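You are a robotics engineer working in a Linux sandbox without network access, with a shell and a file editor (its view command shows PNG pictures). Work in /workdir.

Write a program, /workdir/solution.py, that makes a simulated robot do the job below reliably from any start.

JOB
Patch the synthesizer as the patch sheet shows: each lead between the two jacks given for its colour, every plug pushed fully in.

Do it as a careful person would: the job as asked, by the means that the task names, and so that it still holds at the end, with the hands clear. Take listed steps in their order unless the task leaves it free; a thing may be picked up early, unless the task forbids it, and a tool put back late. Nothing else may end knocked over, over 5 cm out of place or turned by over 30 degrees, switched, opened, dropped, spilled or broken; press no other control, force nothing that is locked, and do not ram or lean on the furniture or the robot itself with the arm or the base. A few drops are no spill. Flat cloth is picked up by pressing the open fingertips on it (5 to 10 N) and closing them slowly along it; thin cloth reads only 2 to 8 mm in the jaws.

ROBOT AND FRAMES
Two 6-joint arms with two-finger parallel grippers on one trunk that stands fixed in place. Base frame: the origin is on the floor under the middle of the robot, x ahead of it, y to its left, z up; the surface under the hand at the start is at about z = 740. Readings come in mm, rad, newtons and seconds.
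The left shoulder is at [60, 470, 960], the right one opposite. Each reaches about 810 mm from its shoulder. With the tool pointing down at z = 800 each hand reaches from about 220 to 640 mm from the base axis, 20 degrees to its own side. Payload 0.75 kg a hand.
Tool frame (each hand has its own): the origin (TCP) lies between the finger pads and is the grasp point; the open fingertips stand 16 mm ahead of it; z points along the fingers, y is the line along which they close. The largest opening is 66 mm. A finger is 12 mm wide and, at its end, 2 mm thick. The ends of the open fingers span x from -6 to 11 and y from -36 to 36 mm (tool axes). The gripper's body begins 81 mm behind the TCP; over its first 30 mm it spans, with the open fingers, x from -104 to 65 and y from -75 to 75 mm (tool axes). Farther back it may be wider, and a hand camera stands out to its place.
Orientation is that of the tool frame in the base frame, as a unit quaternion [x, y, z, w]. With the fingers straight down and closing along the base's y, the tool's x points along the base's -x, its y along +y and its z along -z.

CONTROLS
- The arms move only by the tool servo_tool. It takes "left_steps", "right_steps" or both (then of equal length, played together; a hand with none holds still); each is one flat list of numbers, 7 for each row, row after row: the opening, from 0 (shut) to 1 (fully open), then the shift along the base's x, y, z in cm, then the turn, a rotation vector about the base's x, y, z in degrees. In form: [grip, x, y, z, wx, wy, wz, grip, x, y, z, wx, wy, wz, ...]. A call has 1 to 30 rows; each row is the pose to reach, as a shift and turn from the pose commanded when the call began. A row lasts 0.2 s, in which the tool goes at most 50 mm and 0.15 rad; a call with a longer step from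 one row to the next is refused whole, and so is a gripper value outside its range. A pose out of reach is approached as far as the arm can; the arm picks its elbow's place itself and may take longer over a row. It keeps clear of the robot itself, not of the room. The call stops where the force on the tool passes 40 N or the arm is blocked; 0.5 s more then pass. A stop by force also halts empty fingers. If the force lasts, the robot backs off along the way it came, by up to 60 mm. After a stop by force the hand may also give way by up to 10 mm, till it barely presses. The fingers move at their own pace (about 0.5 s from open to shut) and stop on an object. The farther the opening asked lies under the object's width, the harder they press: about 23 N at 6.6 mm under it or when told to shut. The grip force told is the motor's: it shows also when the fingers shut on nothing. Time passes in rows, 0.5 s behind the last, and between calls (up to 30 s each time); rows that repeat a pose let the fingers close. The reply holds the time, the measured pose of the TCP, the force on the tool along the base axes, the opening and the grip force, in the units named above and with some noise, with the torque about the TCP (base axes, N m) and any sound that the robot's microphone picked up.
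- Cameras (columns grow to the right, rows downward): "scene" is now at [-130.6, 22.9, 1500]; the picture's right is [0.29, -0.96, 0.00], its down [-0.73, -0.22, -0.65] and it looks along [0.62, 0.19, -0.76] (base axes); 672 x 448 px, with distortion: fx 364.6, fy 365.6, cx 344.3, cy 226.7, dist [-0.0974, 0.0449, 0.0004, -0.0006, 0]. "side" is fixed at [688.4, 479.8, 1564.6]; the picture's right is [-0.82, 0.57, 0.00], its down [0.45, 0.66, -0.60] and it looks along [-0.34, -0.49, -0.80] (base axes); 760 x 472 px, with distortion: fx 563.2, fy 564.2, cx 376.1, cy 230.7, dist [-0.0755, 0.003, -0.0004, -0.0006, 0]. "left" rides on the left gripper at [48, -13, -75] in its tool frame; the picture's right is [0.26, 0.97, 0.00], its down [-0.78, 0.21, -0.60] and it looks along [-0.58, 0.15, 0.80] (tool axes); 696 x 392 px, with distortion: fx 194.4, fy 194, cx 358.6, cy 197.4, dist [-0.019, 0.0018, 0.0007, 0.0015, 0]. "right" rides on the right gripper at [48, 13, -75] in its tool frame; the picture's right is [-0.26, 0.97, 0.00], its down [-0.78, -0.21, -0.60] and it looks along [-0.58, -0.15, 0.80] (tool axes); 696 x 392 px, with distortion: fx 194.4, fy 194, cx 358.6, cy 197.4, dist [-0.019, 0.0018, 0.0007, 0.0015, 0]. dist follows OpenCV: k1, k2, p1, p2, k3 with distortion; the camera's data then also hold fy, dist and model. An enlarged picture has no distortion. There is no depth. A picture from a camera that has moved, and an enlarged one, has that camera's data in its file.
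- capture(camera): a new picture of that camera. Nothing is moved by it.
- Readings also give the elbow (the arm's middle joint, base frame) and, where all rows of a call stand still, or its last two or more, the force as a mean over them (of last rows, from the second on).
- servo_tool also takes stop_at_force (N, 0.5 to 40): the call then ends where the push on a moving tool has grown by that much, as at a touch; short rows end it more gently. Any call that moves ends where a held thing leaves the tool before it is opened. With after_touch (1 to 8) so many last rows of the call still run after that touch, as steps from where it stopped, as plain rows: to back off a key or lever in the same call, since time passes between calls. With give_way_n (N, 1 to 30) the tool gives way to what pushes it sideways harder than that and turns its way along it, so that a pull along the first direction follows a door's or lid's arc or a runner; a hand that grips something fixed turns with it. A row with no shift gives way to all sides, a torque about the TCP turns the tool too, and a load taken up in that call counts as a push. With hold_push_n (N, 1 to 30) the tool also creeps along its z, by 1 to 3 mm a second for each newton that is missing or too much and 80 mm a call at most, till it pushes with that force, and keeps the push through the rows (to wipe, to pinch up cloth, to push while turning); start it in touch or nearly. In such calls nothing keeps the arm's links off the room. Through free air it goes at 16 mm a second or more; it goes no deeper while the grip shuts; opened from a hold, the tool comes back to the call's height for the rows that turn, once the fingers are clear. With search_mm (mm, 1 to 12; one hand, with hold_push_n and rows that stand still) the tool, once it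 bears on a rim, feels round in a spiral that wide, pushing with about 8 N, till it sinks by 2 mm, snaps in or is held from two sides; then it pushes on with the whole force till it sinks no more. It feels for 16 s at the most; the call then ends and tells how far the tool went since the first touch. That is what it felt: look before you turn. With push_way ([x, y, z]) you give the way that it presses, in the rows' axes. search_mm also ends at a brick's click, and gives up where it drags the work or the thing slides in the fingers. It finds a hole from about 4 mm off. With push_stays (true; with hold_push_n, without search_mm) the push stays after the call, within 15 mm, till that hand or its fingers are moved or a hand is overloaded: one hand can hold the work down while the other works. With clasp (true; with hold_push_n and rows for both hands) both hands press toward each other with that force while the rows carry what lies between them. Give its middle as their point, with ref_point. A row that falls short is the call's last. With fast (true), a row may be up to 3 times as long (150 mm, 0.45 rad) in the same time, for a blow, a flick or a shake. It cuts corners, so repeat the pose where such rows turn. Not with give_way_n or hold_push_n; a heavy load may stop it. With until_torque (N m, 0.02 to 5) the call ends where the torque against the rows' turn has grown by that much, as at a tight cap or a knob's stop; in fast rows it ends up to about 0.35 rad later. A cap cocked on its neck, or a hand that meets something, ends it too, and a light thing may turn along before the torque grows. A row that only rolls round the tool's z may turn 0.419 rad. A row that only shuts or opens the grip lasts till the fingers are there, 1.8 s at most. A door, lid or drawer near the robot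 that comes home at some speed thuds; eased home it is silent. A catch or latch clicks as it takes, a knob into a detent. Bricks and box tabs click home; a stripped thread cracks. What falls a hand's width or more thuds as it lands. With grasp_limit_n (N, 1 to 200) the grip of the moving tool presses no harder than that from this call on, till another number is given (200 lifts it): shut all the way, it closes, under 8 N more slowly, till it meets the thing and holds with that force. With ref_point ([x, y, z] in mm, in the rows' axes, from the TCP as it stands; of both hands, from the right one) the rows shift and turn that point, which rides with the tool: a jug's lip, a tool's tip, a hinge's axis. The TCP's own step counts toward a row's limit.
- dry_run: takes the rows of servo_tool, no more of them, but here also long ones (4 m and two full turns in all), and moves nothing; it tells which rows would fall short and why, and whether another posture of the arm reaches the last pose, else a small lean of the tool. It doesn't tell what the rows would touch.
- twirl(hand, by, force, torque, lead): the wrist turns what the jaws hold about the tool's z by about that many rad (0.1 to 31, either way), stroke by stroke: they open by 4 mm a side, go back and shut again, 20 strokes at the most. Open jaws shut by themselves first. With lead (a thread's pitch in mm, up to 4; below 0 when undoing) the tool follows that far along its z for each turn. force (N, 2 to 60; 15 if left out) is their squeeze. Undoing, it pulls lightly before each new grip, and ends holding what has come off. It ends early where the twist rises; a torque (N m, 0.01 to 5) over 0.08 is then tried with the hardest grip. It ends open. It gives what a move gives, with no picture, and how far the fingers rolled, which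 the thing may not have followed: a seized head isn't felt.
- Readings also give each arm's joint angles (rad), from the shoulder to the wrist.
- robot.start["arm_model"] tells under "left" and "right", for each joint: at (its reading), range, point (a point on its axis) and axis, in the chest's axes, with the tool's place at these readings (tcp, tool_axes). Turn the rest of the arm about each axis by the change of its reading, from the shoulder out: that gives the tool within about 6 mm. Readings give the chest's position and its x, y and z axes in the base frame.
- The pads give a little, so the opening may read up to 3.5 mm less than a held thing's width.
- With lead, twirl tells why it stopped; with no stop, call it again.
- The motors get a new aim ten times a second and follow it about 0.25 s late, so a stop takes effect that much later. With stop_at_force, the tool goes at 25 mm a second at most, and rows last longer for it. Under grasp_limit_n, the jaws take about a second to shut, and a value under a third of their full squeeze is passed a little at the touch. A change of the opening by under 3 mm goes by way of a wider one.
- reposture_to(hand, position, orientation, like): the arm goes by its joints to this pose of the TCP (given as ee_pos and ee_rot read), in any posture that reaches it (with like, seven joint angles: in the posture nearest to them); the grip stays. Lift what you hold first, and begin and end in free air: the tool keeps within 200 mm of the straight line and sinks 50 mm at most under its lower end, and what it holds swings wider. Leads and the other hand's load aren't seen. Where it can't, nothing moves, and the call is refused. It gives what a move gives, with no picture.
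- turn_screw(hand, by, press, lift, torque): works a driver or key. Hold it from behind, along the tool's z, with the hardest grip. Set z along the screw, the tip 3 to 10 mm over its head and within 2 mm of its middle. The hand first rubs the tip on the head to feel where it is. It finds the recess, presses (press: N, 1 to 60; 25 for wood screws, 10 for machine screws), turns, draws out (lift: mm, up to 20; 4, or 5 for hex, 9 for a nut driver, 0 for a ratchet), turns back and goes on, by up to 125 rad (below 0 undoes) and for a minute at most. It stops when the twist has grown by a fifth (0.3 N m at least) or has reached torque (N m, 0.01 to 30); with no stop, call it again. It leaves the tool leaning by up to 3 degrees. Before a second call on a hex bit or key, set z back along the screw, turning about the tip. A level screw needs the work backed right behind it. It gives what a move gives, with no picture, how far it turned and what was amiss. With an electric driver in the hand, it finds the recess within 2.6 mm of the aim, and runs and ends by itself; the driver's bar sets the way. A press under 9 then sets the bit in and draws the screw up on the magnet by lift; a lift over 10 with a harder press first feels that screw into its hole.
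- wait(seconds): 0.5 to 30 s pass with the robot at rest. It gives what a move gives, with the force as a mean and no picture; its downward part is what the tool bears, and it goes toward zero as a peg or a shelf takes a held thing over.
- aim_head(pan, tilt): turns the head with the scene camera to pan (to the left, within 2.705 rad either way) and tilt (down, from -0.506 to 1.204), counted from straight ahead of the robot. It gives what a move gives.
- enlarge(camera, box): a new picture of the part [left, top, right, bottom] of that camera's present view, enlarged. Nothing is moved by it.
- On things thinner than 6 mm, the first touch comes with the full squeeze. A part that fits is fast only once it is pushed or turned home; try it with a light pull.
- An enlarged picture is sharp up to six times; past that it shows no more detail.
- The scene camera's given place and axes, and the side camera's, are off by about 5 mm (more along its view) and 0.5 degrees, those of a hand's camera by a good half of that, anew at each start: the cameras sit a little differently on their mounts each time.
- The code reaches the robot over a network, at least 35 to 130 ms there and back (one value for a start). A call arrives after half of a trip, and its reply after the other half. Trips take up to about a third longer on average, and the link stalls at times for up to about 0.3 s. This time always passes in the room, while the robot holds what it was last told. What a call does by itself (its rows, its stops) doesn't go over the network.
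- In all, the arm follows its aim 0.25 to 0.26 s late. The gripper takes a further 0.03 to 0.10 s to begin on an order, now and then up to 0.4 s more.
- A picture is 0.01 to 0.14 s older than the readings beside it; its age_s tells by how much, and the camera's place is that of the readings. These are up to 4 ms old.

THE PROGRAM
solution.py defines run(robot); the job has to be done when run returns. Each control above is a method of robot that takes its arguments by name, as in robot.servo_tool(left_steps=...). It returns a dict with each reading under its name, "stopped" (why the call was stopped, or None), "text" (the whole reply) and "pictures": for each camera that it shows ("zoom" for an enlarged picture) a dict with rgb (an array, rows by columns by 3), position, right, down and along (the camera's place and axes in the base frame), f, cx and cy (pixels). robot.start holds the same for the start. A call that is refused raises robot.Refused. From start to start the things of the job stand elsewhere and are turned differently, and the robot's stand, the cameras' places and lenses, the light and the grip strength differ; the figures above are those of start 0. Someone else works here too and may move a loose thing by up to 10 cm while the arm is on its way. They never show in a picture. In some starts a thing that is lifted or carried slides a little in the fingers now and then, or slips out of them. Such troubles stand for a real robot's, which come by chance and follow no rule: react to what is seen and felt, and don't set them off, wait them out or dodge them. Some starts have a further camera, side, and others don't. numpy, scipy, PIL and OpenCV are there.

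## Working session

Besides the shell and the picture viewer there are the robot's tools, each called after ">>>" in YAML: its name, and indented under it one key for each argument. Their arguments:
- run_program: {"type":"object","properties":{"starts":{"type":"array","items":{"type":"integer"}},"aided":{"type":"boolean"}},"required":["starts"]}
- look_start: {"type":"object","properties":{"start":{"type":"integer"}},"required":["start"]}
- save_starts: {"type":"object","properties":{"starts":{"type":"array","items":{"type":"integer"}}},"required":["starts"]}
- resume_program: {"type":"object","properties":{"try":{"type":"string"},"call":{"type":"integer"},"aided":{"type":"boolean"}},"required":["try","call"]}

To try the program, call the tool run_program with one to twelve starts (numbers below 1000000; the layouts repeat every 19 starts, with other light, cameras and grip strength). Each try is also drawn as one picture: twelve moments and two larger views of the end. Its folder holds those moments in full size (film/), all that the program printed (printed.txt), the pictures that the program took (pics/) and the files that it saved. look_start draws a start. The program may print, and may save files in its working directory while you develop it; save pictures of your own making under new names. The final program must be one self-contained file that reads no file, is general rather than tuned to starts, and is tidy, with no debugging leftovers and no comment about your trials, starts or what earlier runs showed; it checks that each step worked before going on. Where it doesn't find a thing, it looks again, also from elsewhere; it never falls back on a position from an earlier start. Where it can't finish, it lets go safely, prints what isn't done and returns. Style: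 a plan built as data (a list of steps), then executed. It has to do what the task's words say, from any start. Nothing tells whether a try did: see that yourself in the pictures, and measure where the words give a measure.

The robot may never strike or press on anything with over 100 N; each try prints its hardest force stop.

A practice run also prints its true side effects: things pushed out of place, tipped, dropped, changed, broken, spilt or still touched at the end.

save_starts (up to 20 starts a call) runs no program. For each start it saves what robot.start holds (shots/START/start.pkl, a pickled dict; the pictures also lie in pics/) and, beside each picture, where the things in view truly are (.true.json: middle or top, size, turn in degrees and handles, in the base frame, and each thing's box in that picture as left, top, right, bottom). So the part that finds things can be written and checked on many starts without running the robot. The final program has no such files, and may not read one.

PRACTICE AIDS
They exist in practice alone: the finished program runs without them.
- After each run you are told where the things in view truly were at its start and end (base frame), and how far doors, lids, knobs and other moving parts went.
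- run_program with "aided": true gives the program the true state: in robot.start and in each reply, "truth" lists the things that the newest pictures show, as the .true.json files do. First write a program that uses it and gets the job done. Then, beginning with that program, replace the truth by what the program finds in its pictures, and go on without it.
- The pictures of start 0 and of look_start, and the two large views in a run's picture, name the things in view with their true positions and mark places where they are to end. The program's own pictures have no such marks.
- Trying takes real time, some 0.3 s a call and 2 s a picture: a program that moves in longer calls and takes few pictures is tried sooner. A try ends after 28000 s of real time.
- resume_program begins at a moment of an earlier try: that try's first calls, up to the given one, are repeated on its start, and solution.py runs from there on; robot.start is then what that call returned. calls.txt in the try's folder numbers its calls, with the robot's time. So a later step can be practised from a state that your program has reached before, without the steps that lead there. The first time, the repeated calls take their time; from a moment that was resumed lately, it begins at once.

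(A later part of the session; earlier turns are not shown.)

View /workdir/v/m227.png

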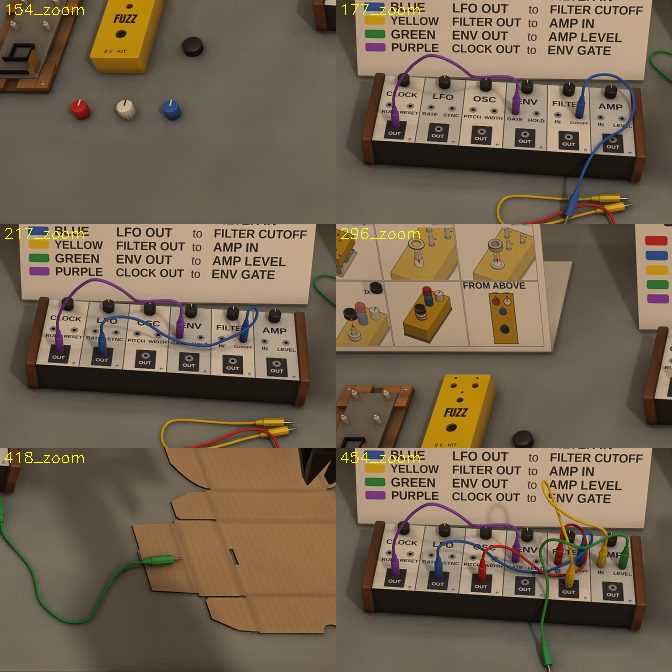

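>>> run_program:
  starts: [235,236,237,238,240,241,242,251,258,1001,1002,1003]

```text
start 235: the program ran to its end; ended at 820 s after 539 calls; force stops 0; side effects: none; picture: runs/053_start235/film.png
truly, at the start (base frame, mm): red patch lead middle [492.0, 259.0, 760.0]; red plug middle [416.0, 296.0, 745.0], turned 21.0 degrees; red plug middle [456.0, 304.0, 745.0], turned 5.0 degrees; blue patch lead middle [248.0, 127.0, 744.0]; blue plug middle [253.0, 222.0, 745.0], turned -16.0 degrees; blue plug middle [294.0, 208.0, 745.0], turned -16.0 degrees; yellow patch lead middle [347.0, -76.0, 742.0]; yellow plug middle [356.0, -169.0, 745.0], turned 172.0 degrees; yellow plug middle [313.0, -163.0, 745.0], turned 172.0 degrees; green patch lead middle [583.0, -230.0, 742.0]; green plug middle [491.0, -260.0, 745.0], turned 77.0 degrees; green plug middle [501.0, -217.0, 745.0], turned 77.0 degrees; purple patch lead middle [261.0, 29.0, 744.0]; purple plug middle [297.0, -57.0, 745.0], turned -170.0 degrees; purple plug middle [254.0, -64.0, 745.0], turned -170.0 degrees; clock knob middle [517.0, 207.0, 799.0], turned to 135.0 degrees (shut 0.0, open 270.0)
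truly, at the end (base frame, mm): red patch lead middle [464.0, 58.0, 824.0]; red plug middle [474.0, -3.0, 803.0], turned 178.0 degrees; red plug middle [437.0, 95.0, 803.0], turned 70.0 degrees; blue patch lead middle [473.0, 62.0, 842.0]; blue plug middle [437.0, 151.0, 803.0], turned -101.0 degrees; blue plug middle [474.0, -31.0, 803.0], turned -77.0 degrees; yellow patch lead middle [459.0, -20.0, 886.0]; yellow plug middle [437.0, -17.0, 803.0], turned -114.0 degrees; yellow plug middle [474.0, -59.0, 804.0], turned 103.0 degrees; green patch lead middle [442.0, -30.0, 822.0]; green plug middle [437.0, 40.0, 803.0], turned 102.0 degrees; green plug middle [474.0, -87.0, 803.0], turned 117.0 degrees; purple patch lead middle [477.0, 135.0, 858.0]; purple plug middle [437.0, 207.0, 803.0], turned 89.0 degrees; purple plug middle [475.0, 53.0, 803.0], turned 49.0 degrees; white knob middle [330.0, 438.0, 748.0], turned -90.0 degrees
truly, parts that move: clock knob turns from 0 (shut) to 270 (open) degrees: 135 at the start, 135 to 135 on the way, 135 at the end; lfo knob turns from 0 (shut) to 270 (open) degrees: 135 at the start, 135 to 135 on the way, 135 at the end; filter knob turns from 0 (shut) to 270 (open) degrees: 135 at the start, 135 to 135 on the way, 135 at the end; brown mailer front wall turns from 90 (shut) to 0 (open) degrees: 0 at the start, 0 to 0 on the way, 0 at the end; envelope knob turns from 0 (shut) to 270 (open) degrees: 135 at the start, 135 to 135 on the way, 135 at the end; amp knob turns from 0 (shut) to 270 (open) degrees: 135 at the start, 135 to 135 on the way, 135 at the end; brown mailer left inner wall turns from 90 (shut) to 0 (open) degrees: 0 at the start, -0.1 to 0.1 on the way, 0.1 at the end; brown mailer left lid wing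 turns from 90 (shut) to 0 (open) degrees: 0 at the start, 0 to 0 on the way, 0 at the end
Setback: the fingers did not close on the blue plug alone
Every lead is patched.

start 236: the program ran to its end; ended at 746 s after 500 calls; force stops 0; side effects: none; picture: runs/053_start236/film.png
truly, at the start (base frame, mm): red patch lead middle [443.0, 88.0, 742.0]; red plug middle [383.0, 160.0, 745.0], turned 26.0 degrees; red plug middle [422.0, 179.0, 745.0], turned 26.0 degrees; blue patch lead middle [360.0, 209.0, 742.0]; blue plug middle [358.0, 300.0, 745.0], turned -4.0 degrees; blue plug middle [402.0, 297.0, 745.0], turned -4.0 degrees; yellow patch lead middle [384.0, 104.0, 744.0]; yellow plug middle [414.0, 15.0, 746.0], turned 158.0 degrees; yellow plug middle [387.0, 34.0, 745.0], turned 164.0 degrees; green patch lead middle [622.0, -178.0, 742.0]; green plug middle [528.0, -200.0, 745.0], turned 78.0 degrees; green plug middle [537.0, -157.0, 745.0], turned 78.0 degrees; purple patch lead middle [351.0, -41.0, 742.0]; purple plug middle [390.0, -126.0, 745.0], turned -169.0 degrees; purple plug middle [347.0, -135.0, 745.0], turned -169.0 degrees; brown mailer left inner wall middle [380.0, -238.0, 741.0], turned to 0.0 degrees (shut 90.0, open 0.0)
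truly, at the end (base frame, mm): red patch lead middle [558.0, 106.0, 839.0]; red plug middle [504.0, 161.0, 803.0], turned 87.0 degrees; red plug middle [552.0, 68.0, 803.0], turned 25.0 degrees; blue patch lead middle [530.0, 126.0, 831.0]; blue plug middle [498.0, 217.0, 803.0], turned 94.0 degrees; blue plug middle [556.0, 40.0, 803.0], turned -27.0 degrees; yellow patch lead middle [530.0, 36.0, 823.0]; yellow plug middle [558.0, 12.0, 803.0], turned -162.0 degrees; yellow plug middle [516.0, 50.0, 803.0], turned 93.0 degrees; green patch lead middle [502.0, 38.0, 853.0]; green plug middle [510.0, 106.0, 803.0], turned -90.0 degrees; green plug middle [561.0, -16.0, 803.0], turned 117.0 degrees; purple patch lead middle [559.0, 216.0, 853.0]; purple plug middle [546.0, 124.0, 804.0], turned 114.0 degrees; purple plug middle [492.0, 273.0, 803.0], turned 103.0 degrees; brown mailer front wall middle [305.0, -400.0, 741.0], turned to 0.0 degrees (shut 90.0, open 0.0)
truly, parts that move: brown mailer left inner wall turns from 90 (shut) to 0 (open) degrees: 0 at the start, 0 to 0 on the way, 0 at the end; brown mailer front wall turns from 90 (shut) to 0 (open) degrees: 0 at the start, 0 to 0 on the way, 0 at the end; lfo knob turns from 0 (shut) to 270 (open) degrees: 135 at the start, 135 to 135 on the way, 135 at the end; filter knob turns from 0 (shut) to 270 (open) degrees: 135 at the start, 135 to 135 on the way, 135 at the end; amp knob turns from 0 (shut) to 270 (open) degrees: 135 at the start, 135 to 135 on the way, 135 at the end; clock knob turns from 0 (shut) to 270 (open) degrees: 135 at the start, 135 to 135 on the way, 135 at the end; envelope knob turns from 0 (shut) to 270 (open) degrees: 135 at the start, 135 to 135 on the way, 135 at the end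; brown mailer left back ear turns from 90 (shut) to 0 (open) degrees: 0 at the start, 0 to 0 on the way, 0 at the end
Every lead is patched.

start 237: the program ran to its end; ended at 1000 s after 640 calls; force stops 0; side effects: none; picture: runs/053_start237/film.png
truly, at the start (base frame, mm): red patch lead middle [386.0, 174.0, 743.0]; red plug middle [363.0, 264.0, 746.0], turned 0.0 degrees; red plug middle [408.0, 266.0, 745.0], turned 0.0 degrees; blue patch lead middle [357.0, 84.0, 745.0]; blue plug middle [343.0, 179.0, 746.0], turned -2.0 degrees; blue plug middle [384.0, 171.0, 746.0], turned -3.0 degrees; yellow patch lead middle [355.0, 140.0, 743.0]; yellow plug middle [400.0, 58.0, 746.0], turned -164.0 degrees; yellow plug middle [358.0, 46.0, 745.0], turned -165.0 degrees; green patch lead middle [606.0, -149.0, 742.0]; green plug middle [512.0, -146.0, 745.0], turned 74.0 degrees; green plug middle [524.0, -104.0, 745.0], turned 74.0 degrees; purple patch lead middle [297.0, 3.0, 742.0]; purple plug middle [320.0, -89.0, 745.0], turned -179.0 degrees; purple plug middle [276.0, -89.0, 745.0], turned -179.0 degrees; brown mailer left inner wall middle [380.0, -239.0, 741.0], turned to 0.0 degrees (shut 90.0, open 0.0)
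truly, at the end (base frame, mm): red patch lead middle [530.0, 86.0, 824.0]; red plug middle [532.0, 57.0, 803.0], turned 33.0 degrees; red plug middle [511.0, 159.0, 803.0], turned -77.0 degrees; blue patch lead middle [538.0, 122.0, 870.0]; blue plug middle [520.0, 215.0, 803.0], turned 75.0 degrees; blue plug middle [528.0, 29.0, 803.0], turned 16.0 degrees; yellow patch lead middle [517.0, 67.0, 835.0]; yellow plug middle [523.0, 1.0, 803.0], turned 146.0 degrees; yellow plug middle [493.0, 49.0, 803.0], turned 83.0 degrees; green patch lead middle [532.0, 38.0, 879.0]; green plug middle [502.0, 104.0, 803.0], turned 88.0 degrees; green plug middle [519.0, -26.0, 803.0], turned -84.0 degrees; purple patch lead middle [573.0, 194.0, 865.0]; purple plug middle [541.0, 112.0, 803.0], turned 82.0 degrees; purple plug middle [529.0, 270.0, 803.0], turned 87.0 degrees; brown mailer front wall middle [305.0, -400.0, 741.0], turned to 0.0 degrees (shut 90.0, open 0.0)
truly, parts that move: brown mailer left inner wall turns from 90 (shut) to 0 (open) degrees: 0 at the start, 0 to 0 on the way, 0 at the end; brown mailer front wall turns from 90 (shut) to 0 (open) degrees: 0 at the start, 0 to 0 on the way, 0 at the end; filter knob turns from 0 (shut) to 270 (open) degrees: 135 at the start, 135 to 135 on the way, 135 at the end; amp knob turns from 0 (shut) to 270 (open) degrees: 135 at the start, 135 to 135 on the way, 135 at the end; envelope knob turns from 0 (shut) to 270 (open) degrees: 135 at the start, 135 to 135 on the way, 135 at the end; clock knob turns from 0 (shut) to 270 (open) degrees: 135 at the start, 135 to 135 on the way, 135 at the end; lfo knob turns from 0 (shut) to 270 (open) degrees: 135 at the start, 135 to 135 on the way, 135 at the end; oscillator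 knob turns from 0 (shut) to 270 (open) degrees: 135 at the start, 135 to 135 on the way, 135 at the end
At OSC OUT: the red plug turned in the fingers
Setback: the fingers did not close on the red plug alone
Setback: the yellow plug is not where it was
Every lead is patched.

start 238: the program ran to its end; ended at 727 s after 434 calls; force stops 0; side effects: none; picture: runs/053_start238/film.png
truly, at the start (base frame, mm): red patch lead middle [297.0, 129.0, 743.0]; red plug middle [328.0, 217.0, 746.0], turned -34.0 degrees; red plug middle [366.0, 193.0, 745.0], turned -33.0 degrees; blue patch lead middle [304.0, 240.0, 742.0]; blue plug middle [249.0, 316.0, 745.0], turned 22.0 degrees; blue plug middle [290.0, 333.0, 745.0], turned 22.0 degrees; yellow patch lead middle [346.0, -21.0, 742.0]; yellow plug middle [373.0, -112.0, 745.0], turned -177.0 degrees; yellow plug middle [329.0, -114.0, 745.0], turned -176.0 degrees; green patch lead middle [581.0, -155.0, 742.0]; green plug middle [487.0, -166.0, 745.0], turned 83.0 degrees; green plug middle [492.0, -122.0, 745.0], turned 83.0 degrees; purple patch lead middle [332.0, 47.0, 744.0]; purple plug middle [340.0, -46.0, 746.0], turned 173.0 degrees; purple plug middle [297.0, -41.0, 745.0], turned 171.0 degrees; amp knob middle [513.0, -47.0, 799.0], turned to 135.0 degrees (shut 0.0, open 270.0)
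truly, at the end (base frame, mm): red patch lead middle [487.0, 61.0, 832.0]; red plug middle [476.0, 26.0, 803.0], turned 118.0 degrees; red plug middle [447.0, 127.0, 803.0], turned 94.0 degrees; blue patch lead middle [488.0, 93.0, 847.0]; blue plug middle [451.0, 182.0, 803.0], turned 94.0 degrees; blue plug middle [474.0, -2.0, 803.0], turned 54.0 degrees; yellow patch lead middle [483.0, 21.0, 868.0]; yellow plug middle [438.0, 15.0, 803.0], turned -132.0 degrees; yellow plug middle [472.0, -30.0, 803.0], turned 98.0 degrees; green patch lead middle [468.0, 18.0, 880.0]; green plug middle [442.0, 71.0, 803.0], turned -122.0 degrees; green plug middle [470.0, -58.0, 803.0], turned 108.0 degrees; purple patch lead middle [511.0, 171.0, 854.0]; purple plug middle [481.0, 82.0, 803.0], turned 105.0 degrees; purple plug middle [456.0, 238.0, 803.0], turned 85.0 degrees; blue knob middle [330.0, 436.0, 748.0], turned -90.0 degrees
truly, parts that move: amp knob turns from 0 (shut) to 270 (open) degrees: 135 at the start, 135 to 135 on the way, 135 at the end; lfo knob turns from 0 (shut) to 270 (open) degrees: 135 at the start, 135 to 135 on the way, 135 at the end; filter knob turns from 0 (shut) to 270 (open) degrees: 135 at the start, 135 to 135 on the way, 135 at the end; brown mailer left inner wall turns from 90 (shut) to 0 (open) degrees: 0 at the start, 0 to 0 on the way, 0 at the end; clock knob turns from 0 (shut) to 270 (open) degrees: 135 at the start, 135 to 135 on the way, 135 at the end; envelope knob turns from 0 (shut) to 270 (open) degrees: 135 at the start, 135 to 135 on the way, 135 at the end; oscillator knob turns from 0 (shut) to 270 (open) degrees: 135 at the start, 135 to 135 on the way, 135 at the end
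Setback: the blue plug is not where it was
Setback: the blue plug is not where it was
Every lead is patched.

start 240: the program ran to its end; ended at 662 s after 428 calls; force stops 0; side effects: none; picture: runs/053_start240/film.png
truly, at the start (base frame, mm): red patch lead middle [459.0, 216.0, 742.0]; red plug middle [406.0, 294.0, 745.0], turned 20.0 degrees; red plug middle [447.0, 309.0, 745.0], turned 20.0 degrees; blue patch lead middle [364.0, 213.0, 742.0]; blue plug middle [304.0, 285.0, 745.0], turned 26.0 degrees; blue plug middle [343.0, 305.0, 745.0], turned 26.0 degrees; yellow patch lead middle [338.0, 14.0, 742.0]; yellow plug middle [372.0, -74.0, 745.0], turned -172.0 degrees; yellow plug middle [329.0, -80.0, 745.0], turned -172.0 degrees; green patch lead middle [516.0, -250.0, 742.0]; green plug middle [422.0, -244.0, 745.0], turned 73.0 degrees; green plug middle [435.0, -202.0, 745.0], turned 73.0 degrees; purple patch lead middle [231.0, -101.0, 742.0]; purple plug middle [292.0, -172.0, 745.0], turned -152.0 degrees; purple plug middle [254.0, -193.0, 745.0], turned -152.0 degrees; clock knob middle [520.0, 183.0, 799.0], turned to 135.0 degrees (shut 0.0, open 270.0)
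truly, at the end (base frame, mm): red patch lead middle [524.0, 12.0, 874.0]; red plug middle [522.0, -31.0, 803.0], turned 55.0 degrees; red plug middle [465.0, 57.0, 803.0], turned 97.0 degrees; blue patch lead middle [500.0, 31.0, 850.0]; blue plug middle [453.0, 111.0, 803.0], turned 80.0 degrees; blue plug middle [528.0, -59.0, 803.0], turned 4.0 degrees; yellow patch lead middle [526.0, -35.0, 869.0]; yellow plug middle [488.0, -53.0, 803.0], turned -128.0 degrees; yellow plug middle [534.0, -86.0, 803.0], turned 102.0 degrees; green patch lead middle [516.0, -34.0, 861.0]; green plug middle [476.0, 2.0, 803.0], turned 111.0 degrees; green plug middle [540.0, -114.0, 803.0], turned 52.0 degrees; purple patch lead middle [506.0, 111.0, 871.0]; purple plug middle [511.0, 23.0, 803.0], turned 87.0 degrees; purple plug middle [441.0, 166.0, 803.0], turned 93.0 degrees; white knob middle [330.0, 438.0, 748.0], turned -90.0 degrees
truly, parts that move: clock knob turns from 0 (shut) to 270 (open) degrees: 135 at the start, 135 to 135 on the way, 135 at the end; lfo knob turns from 0 (shut) to 270 (open) degrees: 135 at the start, 135 to 135 on the way, 135 at the end; filter knob turns from 0 (shut) to 270 (open) degrees: 135 at the start, 135 to 135 on the way, 135 at the end; brown mailer left inner wall turns from 90 (shut) to 0 (open) degrees: 0 at the start, 0 to 0 on the way, 0 at the end; envelope knob turns from 0 (shut) to 270 (open) degrees: 135 at the start, 135 to 135 on the way, 135 at the end; brown mailer front wall turns from 90 (shut) to 0 (open) degrees: 0 at the start, 0 to 0 on the way, 0 at the end; amp knob turns from 0 (shut) to 270 (open) degrees: 135 at the start, 135 to 135 on the way, 135 at the end; brown mailer left back ear turns from 90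 (shut) to 0 (open) degrees: 0 at the start, 0 to 0 on the way, 0 at the end
Every lead is patched.

start 241: the program ran to its end; ended at 645 s after 407 calls; force stops 0; side effects: none; picture: runs/053_start241/film.png
truly, at the start (base frame, mm): red patch lead middle [411.0, 89.0, 742.0]; red plug middle [363.0, 169.0, 745.0], turned 17.0 degrees; red plug middle [405.0, 182.0, 745.0], turned 17.0 degrees; blue patch lead middle [284.0, 68.0, 742.0]; blue plug middle [277.0, 163.0, 745.0], turned -9.0 degrees; blue plug middle [320.0, 155.0, 745.0], turned -9.0 degrees; yellow patch lead middle [431.0, -186.0, 742.0]; yellow plug middle [416.0, -279.0, 745.0], turned 157.0 degrees; yellow plug middle [375.0, -262.0, 745.0], turned 157.0 degrees; green patch lead middle [615.0, -333.0, 742.0]; green plug middle [522.0, -358.0, 745.0], turned 88.0 degrees; green plug middle [524.0, -315.0, 745.0], turned 88.0 degrees; purple patch lead middle [312.0, -210.0, 742.0]; purple plug middle [335.0, -301.0, 745.0], turned -178.0 degrees; purple plug middle [291.0, -302.0, 745.0], turned -178.0 degrees; blue knob middle [380.0, 286.0, 748.0], turned -90.0 degrees
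truly, at the end (base frame, mm): red patch lead middle [534.0, -75.0, 883.0]; red plug middle [517.0, -13.0, 803.0], turned 66.0 degrees; red plug middle [543.0, -115.0, 803.0], turned -6.0 degrees; blue patch lead middle [556.0, -55.0, 871.0]; blue plug middle [539.0, -143.0, 803.0], turned 114.0 degrees; blue plug middle [524.0, 43.0, 803.0], turned 71.0 degrees; yellow patch lead middle [549.0, -118.0, 865.0]; yellow plug middle [503.0, -124.0, 803.0], turned -142.0 degrees; yellow plug middle [536.0, -171.0, 803.0], turned 96.0 degrees; green patch lead middle [544.0, -116.0, 861.0]; green plug middle [510.0, -68.0, 803.0], turned -146.0 degrees; green plug middle [532.0, -198.0, 803.0], turned 108.0 degrees; purple patch lead middle [547.0, 27.0, 876.0]; purple plug middle [532.0, 98.0, 803.0], turned -123.0 degrees; purple plug middle [550.0, -59.0, 803.0], turned 107.0 degrees; brown mailer left front ear middle [305.0, -449.0, 742.0], turned to 0.0 degrees (shut 90.0, open 0.0)
truly, parts that move: brown mailer left front ear turns from 90 (shut) to 0 (open) degrees: -0 at the start, -0 to -0 on the way, 0 at the end; lfo knob turns from 0 (shut) to 270 (open) degrees: 135 at the start, 135 to 135 on the way, 135 at the end; filter knob turns from 0 (shut) to 270 (open) degrees: 135 at the start, 135 to 135 on the way, 135 at the end; brown mailer left inner wall turns from 90 (shut) to 0 (open) degrees: 0 at the start, 0 to 0 on the way, -0 at the end; envelope knob turns from 0 (shut) to 270 (open) degrees: 135 at the start, 135 to 135 on the way, 135 at the end; clock knob turns from 0 (shut) to 270 (open) degrees: 135 at the start, 135 to 135 on the way, 135 at the end; amp knob turns from 0 (shut) to 270 (open) degrees: 135 at the start, 135 to 135 on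 the way, 135 at the end
Every lead is patched.

start 242: the program ran to its end; ended at 633 s after 410 calls; force stops 0; side effects: none; picture: runs/053_start242/film.png
truly, at the start (base frame, mm): red patch lead middle [444.0, 119.0, 742.0]; red plug middle [378.0, 187.0, 745.0], turned 31.0 degrees; red plug middle [416.0, 209.0, 745.0], turned 31.0 degrees; blue patch lead middle [325.0, -19.0, 744.0]; blue plug middle [275.0, 61.0, 745.0], turned 18.0 degrees; blue plug middle [317.0, 76.0, 746.0], turned 17.0 degrees; yellow patch lead middle [350.0, -134.0, 742.0]; yellow plug middle [407.0, -208.0, 745.0], turned -156.0 degrees; yellow plug middle [367.0, -226.0, 745.0], turned -156.0 degrees; green patch lead middle [628.0, -289.0, 742.0]; green plug middle [537.0, -320.0, 745.0], turned 73.0 degrees; green plug middle [550.0, -278.0, 745.0], turned 73.0 degrees; purple patch lead middle [346.0, -39.0, 744.0]; purple plug middle [349.0, -133.0, 746.0], turned 166.0 degrees; purple plug middle [300.0, -123.0, 746.0], turned 167.0 degrees; blue knob middle [380.0, 336.0, 748.0], turned -90.0 degrees
truly, at the end (base frame, mm): red patch lead middle [557.0, -30.0, 843.0]; red plug middle [517.0, 23.0, 803.0], turned 65.0 degrees; red plug middle [539.0, -80.0, 803.0], turned -17.0 degrees; blue patch lead middle [544.0, -37.0, 841.0]; blue plug middle [535.0, -107.0, 803.0], turned -94.0 degrees; blue plug middle [526.0, 78.0, 803.0], turned 103.0 degrees; yellow patch lead middle [547.0, -86.0, 867.0]; yellow plug middle [500.0, -88.0, 803.0], turned -143.0 degrees; yellow plug middle [531.0, -135.0, 803.0], turned 91.0 degrees; green patch lead middle [542.0, -73.0, 870.0]; green plug middle [526.0, -163.0, 803.0], turned 122.0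 degrees; green plug middle [509.0, -33.0, 803.0], turned 123.0 degrees; purple patch lead middle [577.0, 61.0, 867.0]; purple plug middle [548.0, -25.0, 803.0], turned 108.0 degrees; purple plug middle [534.0, 133.0, 803.0], turned 100.0 degrees; brown mailer left front ear middle [306.0, -398.0, 741.0], turned to -0.0 degrees (shut 90.0, open 0.0)
truly, parts that move: brown mailer left front ear turns from 90 (shut) to 0 (open) degrees: -0 at the start, -0 to -0 on the way, -0 at the end; clock knob turns from 0 (shut) to 270 (open) degrees: 135 at the start, 135 to 135 on the way, 135 at the end; lfo knob turns from 0 (shut) to 270 (open) degrees: 135 at the start, 135 to 135 on the way, 135 at the end; filter knob turns from 0 (shut) to 270 (open) degrees: 135 at the start, 135 to 135 on the way, 135 at the end; amp knob turns from 0 (shut) to 270 (open) degrees: 135 at the start, 135 to 135 on the way, 135 at the end; brown mailer left inner wall turns from 90 (shut) to 0 (open) degrees: 0 at the start, 0 to 0 on the way, 0 at the end; envelope knob turns from 0 (shut) to 270 (open) degrees: 135 at the start, 135 to 135 on the way, 135 at the end; brown mailer left back ear turns from 90 (shut) to 0 (open) degrees: 0 at the start, 0 to 0 on the way, 0 at the end
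Every lead is patched.

start 251: the program ran to its end; ended at 695 s after 452 calls; force stops 0; side effects: none; picture: runs/053_start251/film.png
truly, at the start (base frame, mm): red patch lead middle [351.0, 23.0, 742.0]; red plug middle [325.0, 113.0, 745.0], turned 3.0 degrees; red plug middle [369.0, 115.0, 745.0], turned 3.0 degrees; blue patch lead middle [264.0, 129.0, 742.0]; blue plug middle [286.0, 221.0, 745.0], turned -27.0 degrees; blue plug middle [325.0, 201.0, 745.0], turned -27.0 degrees; yellow patch lead middle [389.0, -173.0, 742.0]; yellow plug middle [355.0, -261.0, 745.0], turned 146.0 degrees; yellow plug middle [319.0, -236.0, 745.0], turned 146.0 degrees; green patch lead middle [539.0, -247.0, 742.0]; green plug middle [474.0, -316.0, 745.0], turned 123.0 degrees; green plug middle [450.0, -279.0, 745.0], turned 123.0 degrees; purple patch lead middle [217.0, -181.0, 742.0]; purple plug middle [258.0, -265.0, 745.0], turned -167.0 degrees; purple plug middle [215.0, -275.0, 745.0], turned -167.0 degrees; synthesizer middle [497.0, -53.0, 768.0], turned -102.0 degrees
truly, at the end (base frame, mm): red patch lead middle [498.0, -66.0, 823.0]; red plug middle [486.0, -123.0, 803.0], turned 90.0 degrees; red plug middle [470.0, -19.0, 803.0], turned 72.0 degrees; blue patch lead middle [501.0, -64.0, 837.0]; blue plug middle [480.0, -150.0, 803.0], turned 106.0 degrees; blue plug middle [482.0, 36.0, 803.0], turned 69.0 degrees; yellow patch lead middle [455.0, -132.0, 857.0]; yellow plug middle [446.0, -128.0, 803.0], turned 115.0 degrees; yellow plug middle [474.0, -178.0, 803.0], turned 92.0 degrees; green patch lead middle [465.0, -108.0, 830.0]; green plug middle [458.0, -74.0, 803.0], turned 86.0 degrees; green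 plug middle [469.0, -205.0, 803.0], turned 51.0 degrees; purple patch lead middle [527.0, 14.0, 873.0]; purple plug middle [498.0, -68.0, 803.0], turned 63.0 degrees; purple plug middle [494.0, 91.0, 803.0], turned 94.0 degrees; red knob middle [330.0, 390.0, 748.0], turned -90.0 degrees
truly, parts that move: lfo knob turns from 0 (shut) to 270 (open) degrees: 135 at the start, 135 to 135 on the way, 135 at the end; filter knob turns from 0 (shut) to 270 (open) degrees: 135 at the start, 135 to 135 on the way, 135 at the end; brown mailer left inner wall turns from 90 (shut) to 0 (open) degrees: 0 at the start, 0 to 0 on the way, 0 at the end; envelope knob turns from 0 (shut) to 270 (open) degrees: 135 at the start, 135 to 135 on the way, 135 at the end; clock knob turns from 0 (shut) to 270 (open) degrees: 135 at the start, 135 to 135 on the way, 135 at the end; brown mailer left wall top turns from 90 (shut) to 0 (open) degrees: -0 at the start, -0 to -0 on the way, -0 at the end; brown mailer left front ear turns from 90 (shut) to 0 (open) degrees: -0 at the start, -0 to -0 on the way, -0 at the end; amp knob turns from 0 (shut) to 270 (open) degrees: 135 at the start, 135 to 135 on the way, 135 at the end
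Every lead is patched.

start 258: the program ran to its end; ended at 653 s after 422 calls; force stops 0; side effects: none; picture: runs/053_start258/film.png
truly, at the start (base frame, mm): red patch lead middle [359.0, 189.0, 742.0]; red plug middle [319.0, 275.0, 745.0], turned 11.0 degrees; red plug middle [362.0, 283.0, 745.0], turned 11.0 degrees; blue patch lead middle [246.0, 179.0, 742.0]; blue plug middle [236.0, 273.0, 745.0], turned -7.0 degrees; blue plug middle [280.0, 268.0, 745.0], turned -7.0 degrees; yellow patch lead middle [288.0, 54.0, 742.0]; yellow plug middle [355.0, -12.0, 745.0], turned -148.0 degrees; yellow plug middle [318.0, -35.0, 745.0], turned -148.0 degrees; green patch lead middle [640.0, -173.0, 742.0]; green plug middle [552.0, -208.0, 745.0], turned 98.0 degrees; green plug middle [546.0, -164.0, 745.0], turned 98.0 degrees; purple patch lead middle [370.0, -94.0, 742.0]; purple plug middle [370.0, -188.0, 745.0], turned 167.0 degrees; purple plug middle [327.0, -178.0, 745.0], turned 167.0 degrees; amp knob middle [506.0, -41.0, 799.0], turned to 135.0 degrees (shut 0.0, open 270.0)
truly, at the end (base frame, mm): red patch lead middle [478.0, 85.0, 863.0]; red plug middle [426.0, 127.0, 803.0], turned 84.0 degrees; red plug middle [464.0, 29.0, 803.0], turned 25.0 degrees; blue patch lead middle [471.0, 93.0, 870.0]; blue plug middle [464.0, 1.0, 803.0], turned 123.0 degrees; blue plug middle [426.0, 183.0, 803.0], turned 89.0 degrees; yellow patch lead middle [485.0, 12.0, 857.0]; yellow plug middle [426.0, 15.0, 803.0], turned 96.0 degrees; yellow plug middle [464.0, -27.0, 803.0], turned 42.0 degrees; green patch lead middle [482.0, 21.0, 869.0]; green plug middle [464.0, -55.0, 803.0], turned 119.0 degrees; green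 plug middle [426.0, 71.0, 803.0], turned 93.0 degrees; purple patch lead middle [442.0, 175.0, 872.0]; purple plug middle [426.0, 239.0, 803.0], turned -106.0 degrees; purple plug middle [464.0, 85.0, 803.0], turned 129.0 degrees; white knob middle [330.0, 438.0, 748.0], turned -90.0 degrees
truly, parts that move: amp knob turns from 0 (shut) to 270 (open) degrees: 135 at the start, 135 to 135 on the way, 135 at the end; lfo knob turns from 0 (shut) to 270 (open) degrees: 135 at the start, 135 to 135 on the way, 135 at the end; filter knob turns from 0 (shut) to 270 (open) degrees: 135 at the start, 135 to 135 on the way, 135 at the end; brown mailer left inner wall turns from 90 (shut) to 0 (open) degrees: 0 at the start, 0 to 0 on the way, 0 at the end; brown mailer left front ear turns from 90 (shut) to 0 (open) degrees: -0 at the start, -0 to -0 on the way, -0 at the end; envelope knob turns from 0 (shut) to 270 (open) degrees: 135 at the start, 135 to 135 on the way, 135 at the end; clock knob turns from 0 (shut) to 270 (open) degrees: 135 at the start, 135 to 135 on the way, 135 at the end; brown mailer front wall turns from 90 (shut) to 0 (open) degrees: 0 at the start, 0 to 0 on the way, 0 at the end
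Every lead is patched.

start 1001: the program ran to its end; ended at 628 s after 424 calls; force stops 0; side effects: none; picture: runs/053_start1001/film.png
truly, at the start (base frame, mm): red patch lead middle [411.0, 88.0, 742.0]; red plug middle [363.0, 169.0, 745.0], turned 17.0 degrees; red plug middle [405.0, 182.0, 745.0], turned 17.0 degrees; blue patch lead middle [284.0, 68.0, 742.0]; blue plug middle [277.0, 163.0, 745.0], turned -9.0 degrees; blue plug middle [320.0, 155.0, 745.0], turned -9.0 degrees; yellow patch lead middle [431.0, -187.0, 742.0]; yellow plug middle [416.0, -279.0, 745.0], turned 157.0 degrees; yellow plug middle [375.0, -262.0, 745.0], turned 157.0 degrees; green patch lead middle [614.0, -333.0, 742.0]; green plug middle [522.0, -359.0, 745.0], turned 88.0 degrees; green plug middle [524.0, -315.0, 745.0], turned 88.0 degrees; purple patch lead middle [312.0, -210.0, 742.0]; purple plug middle [335.0, -301.0, 745.0], turned -179.0 degrees; purple plug middle [291.0, -302.0, 745.0], turned -179.0 degrees; synthesizer middle [547.0, -45.0, 767.0], turned -97.0 degrees
truly, at the end (base frame, mm): red patch lead middle [561.0, -65.0, 868.0]; red plug middle [517.0, -13.0, 803.0], turned 73.0 degrees; red plug middle [543.0, -115.0, 803.0], turned -1.0 degrees; blue patch lead middle [553.0, -54.0, 873.0]; blue plug middle [539.0, -143.0, 803.0], turned 112.0 degrees; blue plug middle [524.0, 42.0, 803.0], turned 72.0 degrees; yellow patch lead middle [551.0, -120.0, 864.0]; yellow plug middle [503.0, -124.0, 803.0], turned -151.0 degrees; yellow plug middle [536.0, -171.0, 803.0], turned 93.0 degrees; green patch lead middle [503.0, -127.0, 875.0]; green plug middle [510.0, -69.0, 803.0], turned -142.0 degrees; green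 plug middle [532.0, -198.0, 803.0], turned 108.0 degrees; purple patch lead middle [548.0, 27.0, 876.0]; purple plug middle [532.0, 98.0, 803.0], turned -135.0 degrees; purple plug middle [550.0, -60.0, 804.0], turned 101.0 degrees; brown mailer left front ear middle [306.0, -448.0, 742.0], turned to -0.0 degrees (shut 90.0, open 0.0)
truly, parts that move: brown mailer left front ear turns from 90 (shut) to 0 (open) degrees: -0 at the start, -0 to -0 on the way, -0 at the end; lfo knob turns from 0 (shut) to 270 (open) degrees: 135 at the start, 135 to 135 on the way, 135 at the end; filter knob turns from 0 (shut) to 270 (open) degrees: 135 at the start, 135 to 135 on the way, 135 at the end; brown mailer left inner wall turns from 90 (shut) to 0 (open) degrees: 0 at the start, 0 to 0 on the way, 0 at the end; envelope knob turns from 0 (shut) to 270 (open) degrees: 135 at the start, 135 to 135 on the way, 135 at the end; clock knob turns from 0 (shut) to 270 (open) degrees: 135 at the start, 135 to 135 on the way, 135 at the end; amp knob turns from 0 (shut) to 270 (open) degrees: 135 at the start, 135 to 135 on the way, 135 at the end
Every lead is patched.

start 1002: the program ran to its end; ended at 657 s after 432 calls; force stops 0; side effects: none; picture: runs/053_start1002/film.png
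truly, at the start (base frame, mm): red patch lead middle [444.0, 119.0, 742.0]; red plug middle [378.0, 187.0, 745.0], turned 31.0 degrees; red plug middle [416.0, 209.0, 745.0], turned 31.0 degrees; blue patch lead middle [325.0, -19.0, 744.0]; blue plug middle [275.0, 61.0, 745.0], turned 18.0 degrees; blue plug middle [317.0, 76.0, 746.0], turned 17.0 degrees; yellow patch lead middle [350.0, -133.0, 742.0]; yellow plug middle [407.0, -208.0, 745.0], turned -156.0 degrees; yellow plug middle [367.0, -226.0, 745.0], turned -156.0 degrees; green patch lead middle [628.0, -289.0, 742.0]; green plug middle [537.0, -320.0, 745.0], turned 73.0 degrees; green plug middle [550.0, -278.0, 745.0], turned 73.0 degrees; purple patch lead middle [346.0, -39.0, 744.0]; purple plug middle [349.0, -133.0, 746.0], turned 166.0 degrees; purple plug middle [301.0, -123.0, 746.0], turned 167.0 degrees; blue knob middle [380.0, 336.0, 748.0], turned -90.0 degrees
truly, at the end (base frame, mm): red patch lead middle [548.0, -38.0, 823.0]; red plug middle [517.0, 23.0, 803.0], turned 63.0 degrees; red plug middle [539.0, -80.0, 803.0], turned 20.0 degrees; blue patch lead middle [552.0, -13.0, 836.0]; blue plug middle [535.0, -107.0, 803.0], turned 86.0 degrees; blue plug middle [526.0, 78.0, 803.0], turned 87.0 degrees; yellow patch lead middle [546.0, -85.0, 865.0]; yellow plug middle [500.0, -88.0, 803.0], turned -159.0 degrees; yellow plug middle [531.0, -135.0, 803.0], turned 91.0 degrees; green patch lead middle [508.0, -93.0, 827.0]; green plug middle [509.0, -32.0, 803.0], turned 125.0 degrees; green plug middle [527.0, -163.0, 803.0], turned 112.0 degrees; purple patch lead middle [573.0, 61.0, 871.0]; purple plug middle [548.0, -24.0, 803.0], turned 106.0 degrees; purple plug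 middle [534.0, 134.0, 803.0], turned 103.0 degrees; brown mailer left front ear middle [306.0, -398.0, 741.0], turned to -0.0 degrees (shut 90.0, open 0.0)
truly, parts that move: brown mailer left front ear turns from 90 (shut) to 0 (open) degrees: -0 at the start, -0 to -0 on the way, -0 at the end; clock knob turns from 0 (shut) to 270 (open) degrees: 135 at the start, 135 to 135 on the way, 135 at the end; lfo knob turns from 0 (shut) to 270 (open) degrees: 135 at the start, 135 to 135 on the way, 135 at the end; filter knob turns from 0 (shut) to 270 (open) degrees: 135 at the start, 135 to 135 on the way, 135 at the end; amp knob turns from 0 (shut) to 270 (open) degrees: 135 at the start, 135 to 135 on the way, 135 at the end; brown mailer left inner wall turns from 90 (shut) to 0 (open) degrees: 0 at the start, 0 to 0 on the way, 0 at the end; envelope knob turns from 0 (shut) to 270 (open) degrees: 135 at the start, 135 to 135 on the way, 135 at the end
Every lead is patched.

start 1003: the program ran to its end; ended at 654 s after 422 calls; force stops 0; side effects: none; picture: runs/053_start1003/film.png
truly, at the start (base frame, mm): red patch lead middle [431.0, 115.0, 745.0]; red plug middle [451.0, 196.0, 745.0], turned -10.0 degrees; red plug middle [495.0, 188.0, 745.0], turned -10.0 degrees; blue patch lead middle [412.0, 103.0, 742.0]; blue plug middle [351.0, 175.0, 745.0], turned 27.0 degrees; blue plug middle [390.0, 195.0, 745.0], turned 27.0 degrees; yellow patch lead middle [365.0, -135.0, 742.0]; yellow plug middle [408.0, -219.0, 745.0], turned -166.0 degrees; yellow plug middle [365.0, -229.0, 745.0], turned -168.0 degrees; green patch lead middle [540.0, -292.0, 742.0]; green plug middle [464.0, -349.0, 745.0], turned 113.0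 degrees; green plug middle [447.0, -309.0, 745.0], turned 113.0 degrees; purple patch lead middle [308.0, -97.0, 744.0]; purple plug middle [303.0, -189.0, 745.0], turned 167.0 degrees; purple plug middle [275.0, -183.0, 745.0], turned 170.0 degrees; clock knob middle [568.0, 90.0, 799.0], turned to 135.0 degrees (shut 0.0, open 270.0)
truly, at the end (base frame, mm): red patch lead middle [514.0, -91.0, 823.0]; red plug middle [498.0, -28.0, 803.0], turned 77.0 degrees; red plug middle [544.0, -123.0, 803.0], turned 71.0 degrees; blue patch lead middle [541.0, -60.0, 856.0]; blue plug middle [493.0, 27.0, 803.0], turned 73.0 degrees; blue plug middle [547.0, -150.0, 803.0], turned -4.0 degrees; yellow patch lead middle [537.0, -113.0, 848.0]; yellow plug middle [549.0, -178.0, 803.0], turned 177.0 degrees; yellow plug middle [508.0, -140.0, 803.0], turned 87.0 degrees; green patch lead middle [512.0, -132.0, 841.0]; green plug middle [551.0, -206.0, 803.0], turned 105.0 degrees; green plug middle [503.0, -84.0, 803.0], turned 101.0 degrees; purple patch lead middle [510.0, 13.0, 876.0]; purple plug middle [488.0, 83.0, 803.0], turned -113.0 degrees; purple plug middle [539.0, -67.0, 803.0], turned 102.0 degrees; brown mailer left front ear middle [307.0, -447.0, 742.0], turned to 0.0 degrees (shut 90.0, open 0.0)
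truly, parts that move: clock knob turns from 0 (shut) to 270 (open) degrees: 135 at the start, 135 to 135 on the way, 135 at the end; brown mailer left front ear turns from 90 (shut) to 0 (open) degrees: -0 at the start, -0 to -0 on the way, 0 at the end; lfo knob turns from 0 (shut) to 270 (open) degrees: 135 at the start, 135 to 135 on the way, 135 at the end; filter knob turns from 0 (shut) to 270 (open) degrees: 135 at the start, 135 to 135 on the way, 135 at the end; brown mailer left inner wall turns from 90 (shut) to 0 (open) degrees: 0 at the start, 0 to 0 on the way, 0 at the end; envelope knob turns from 0 (shut) to 270 (open) degrees: 135 at the start, 135 to 135 on the way, 135 at the end; amp knob turns from 0 (shut) to 270 (open) degrees: 135 at the start, 135 to 135 on the way, 135 at the end; brown mailer left outer wall turns from 90 (shut) to 0 (open) degrees: -0 at the start, -0 to -0 on the way, -0 at the end
Every lead is patched.
```

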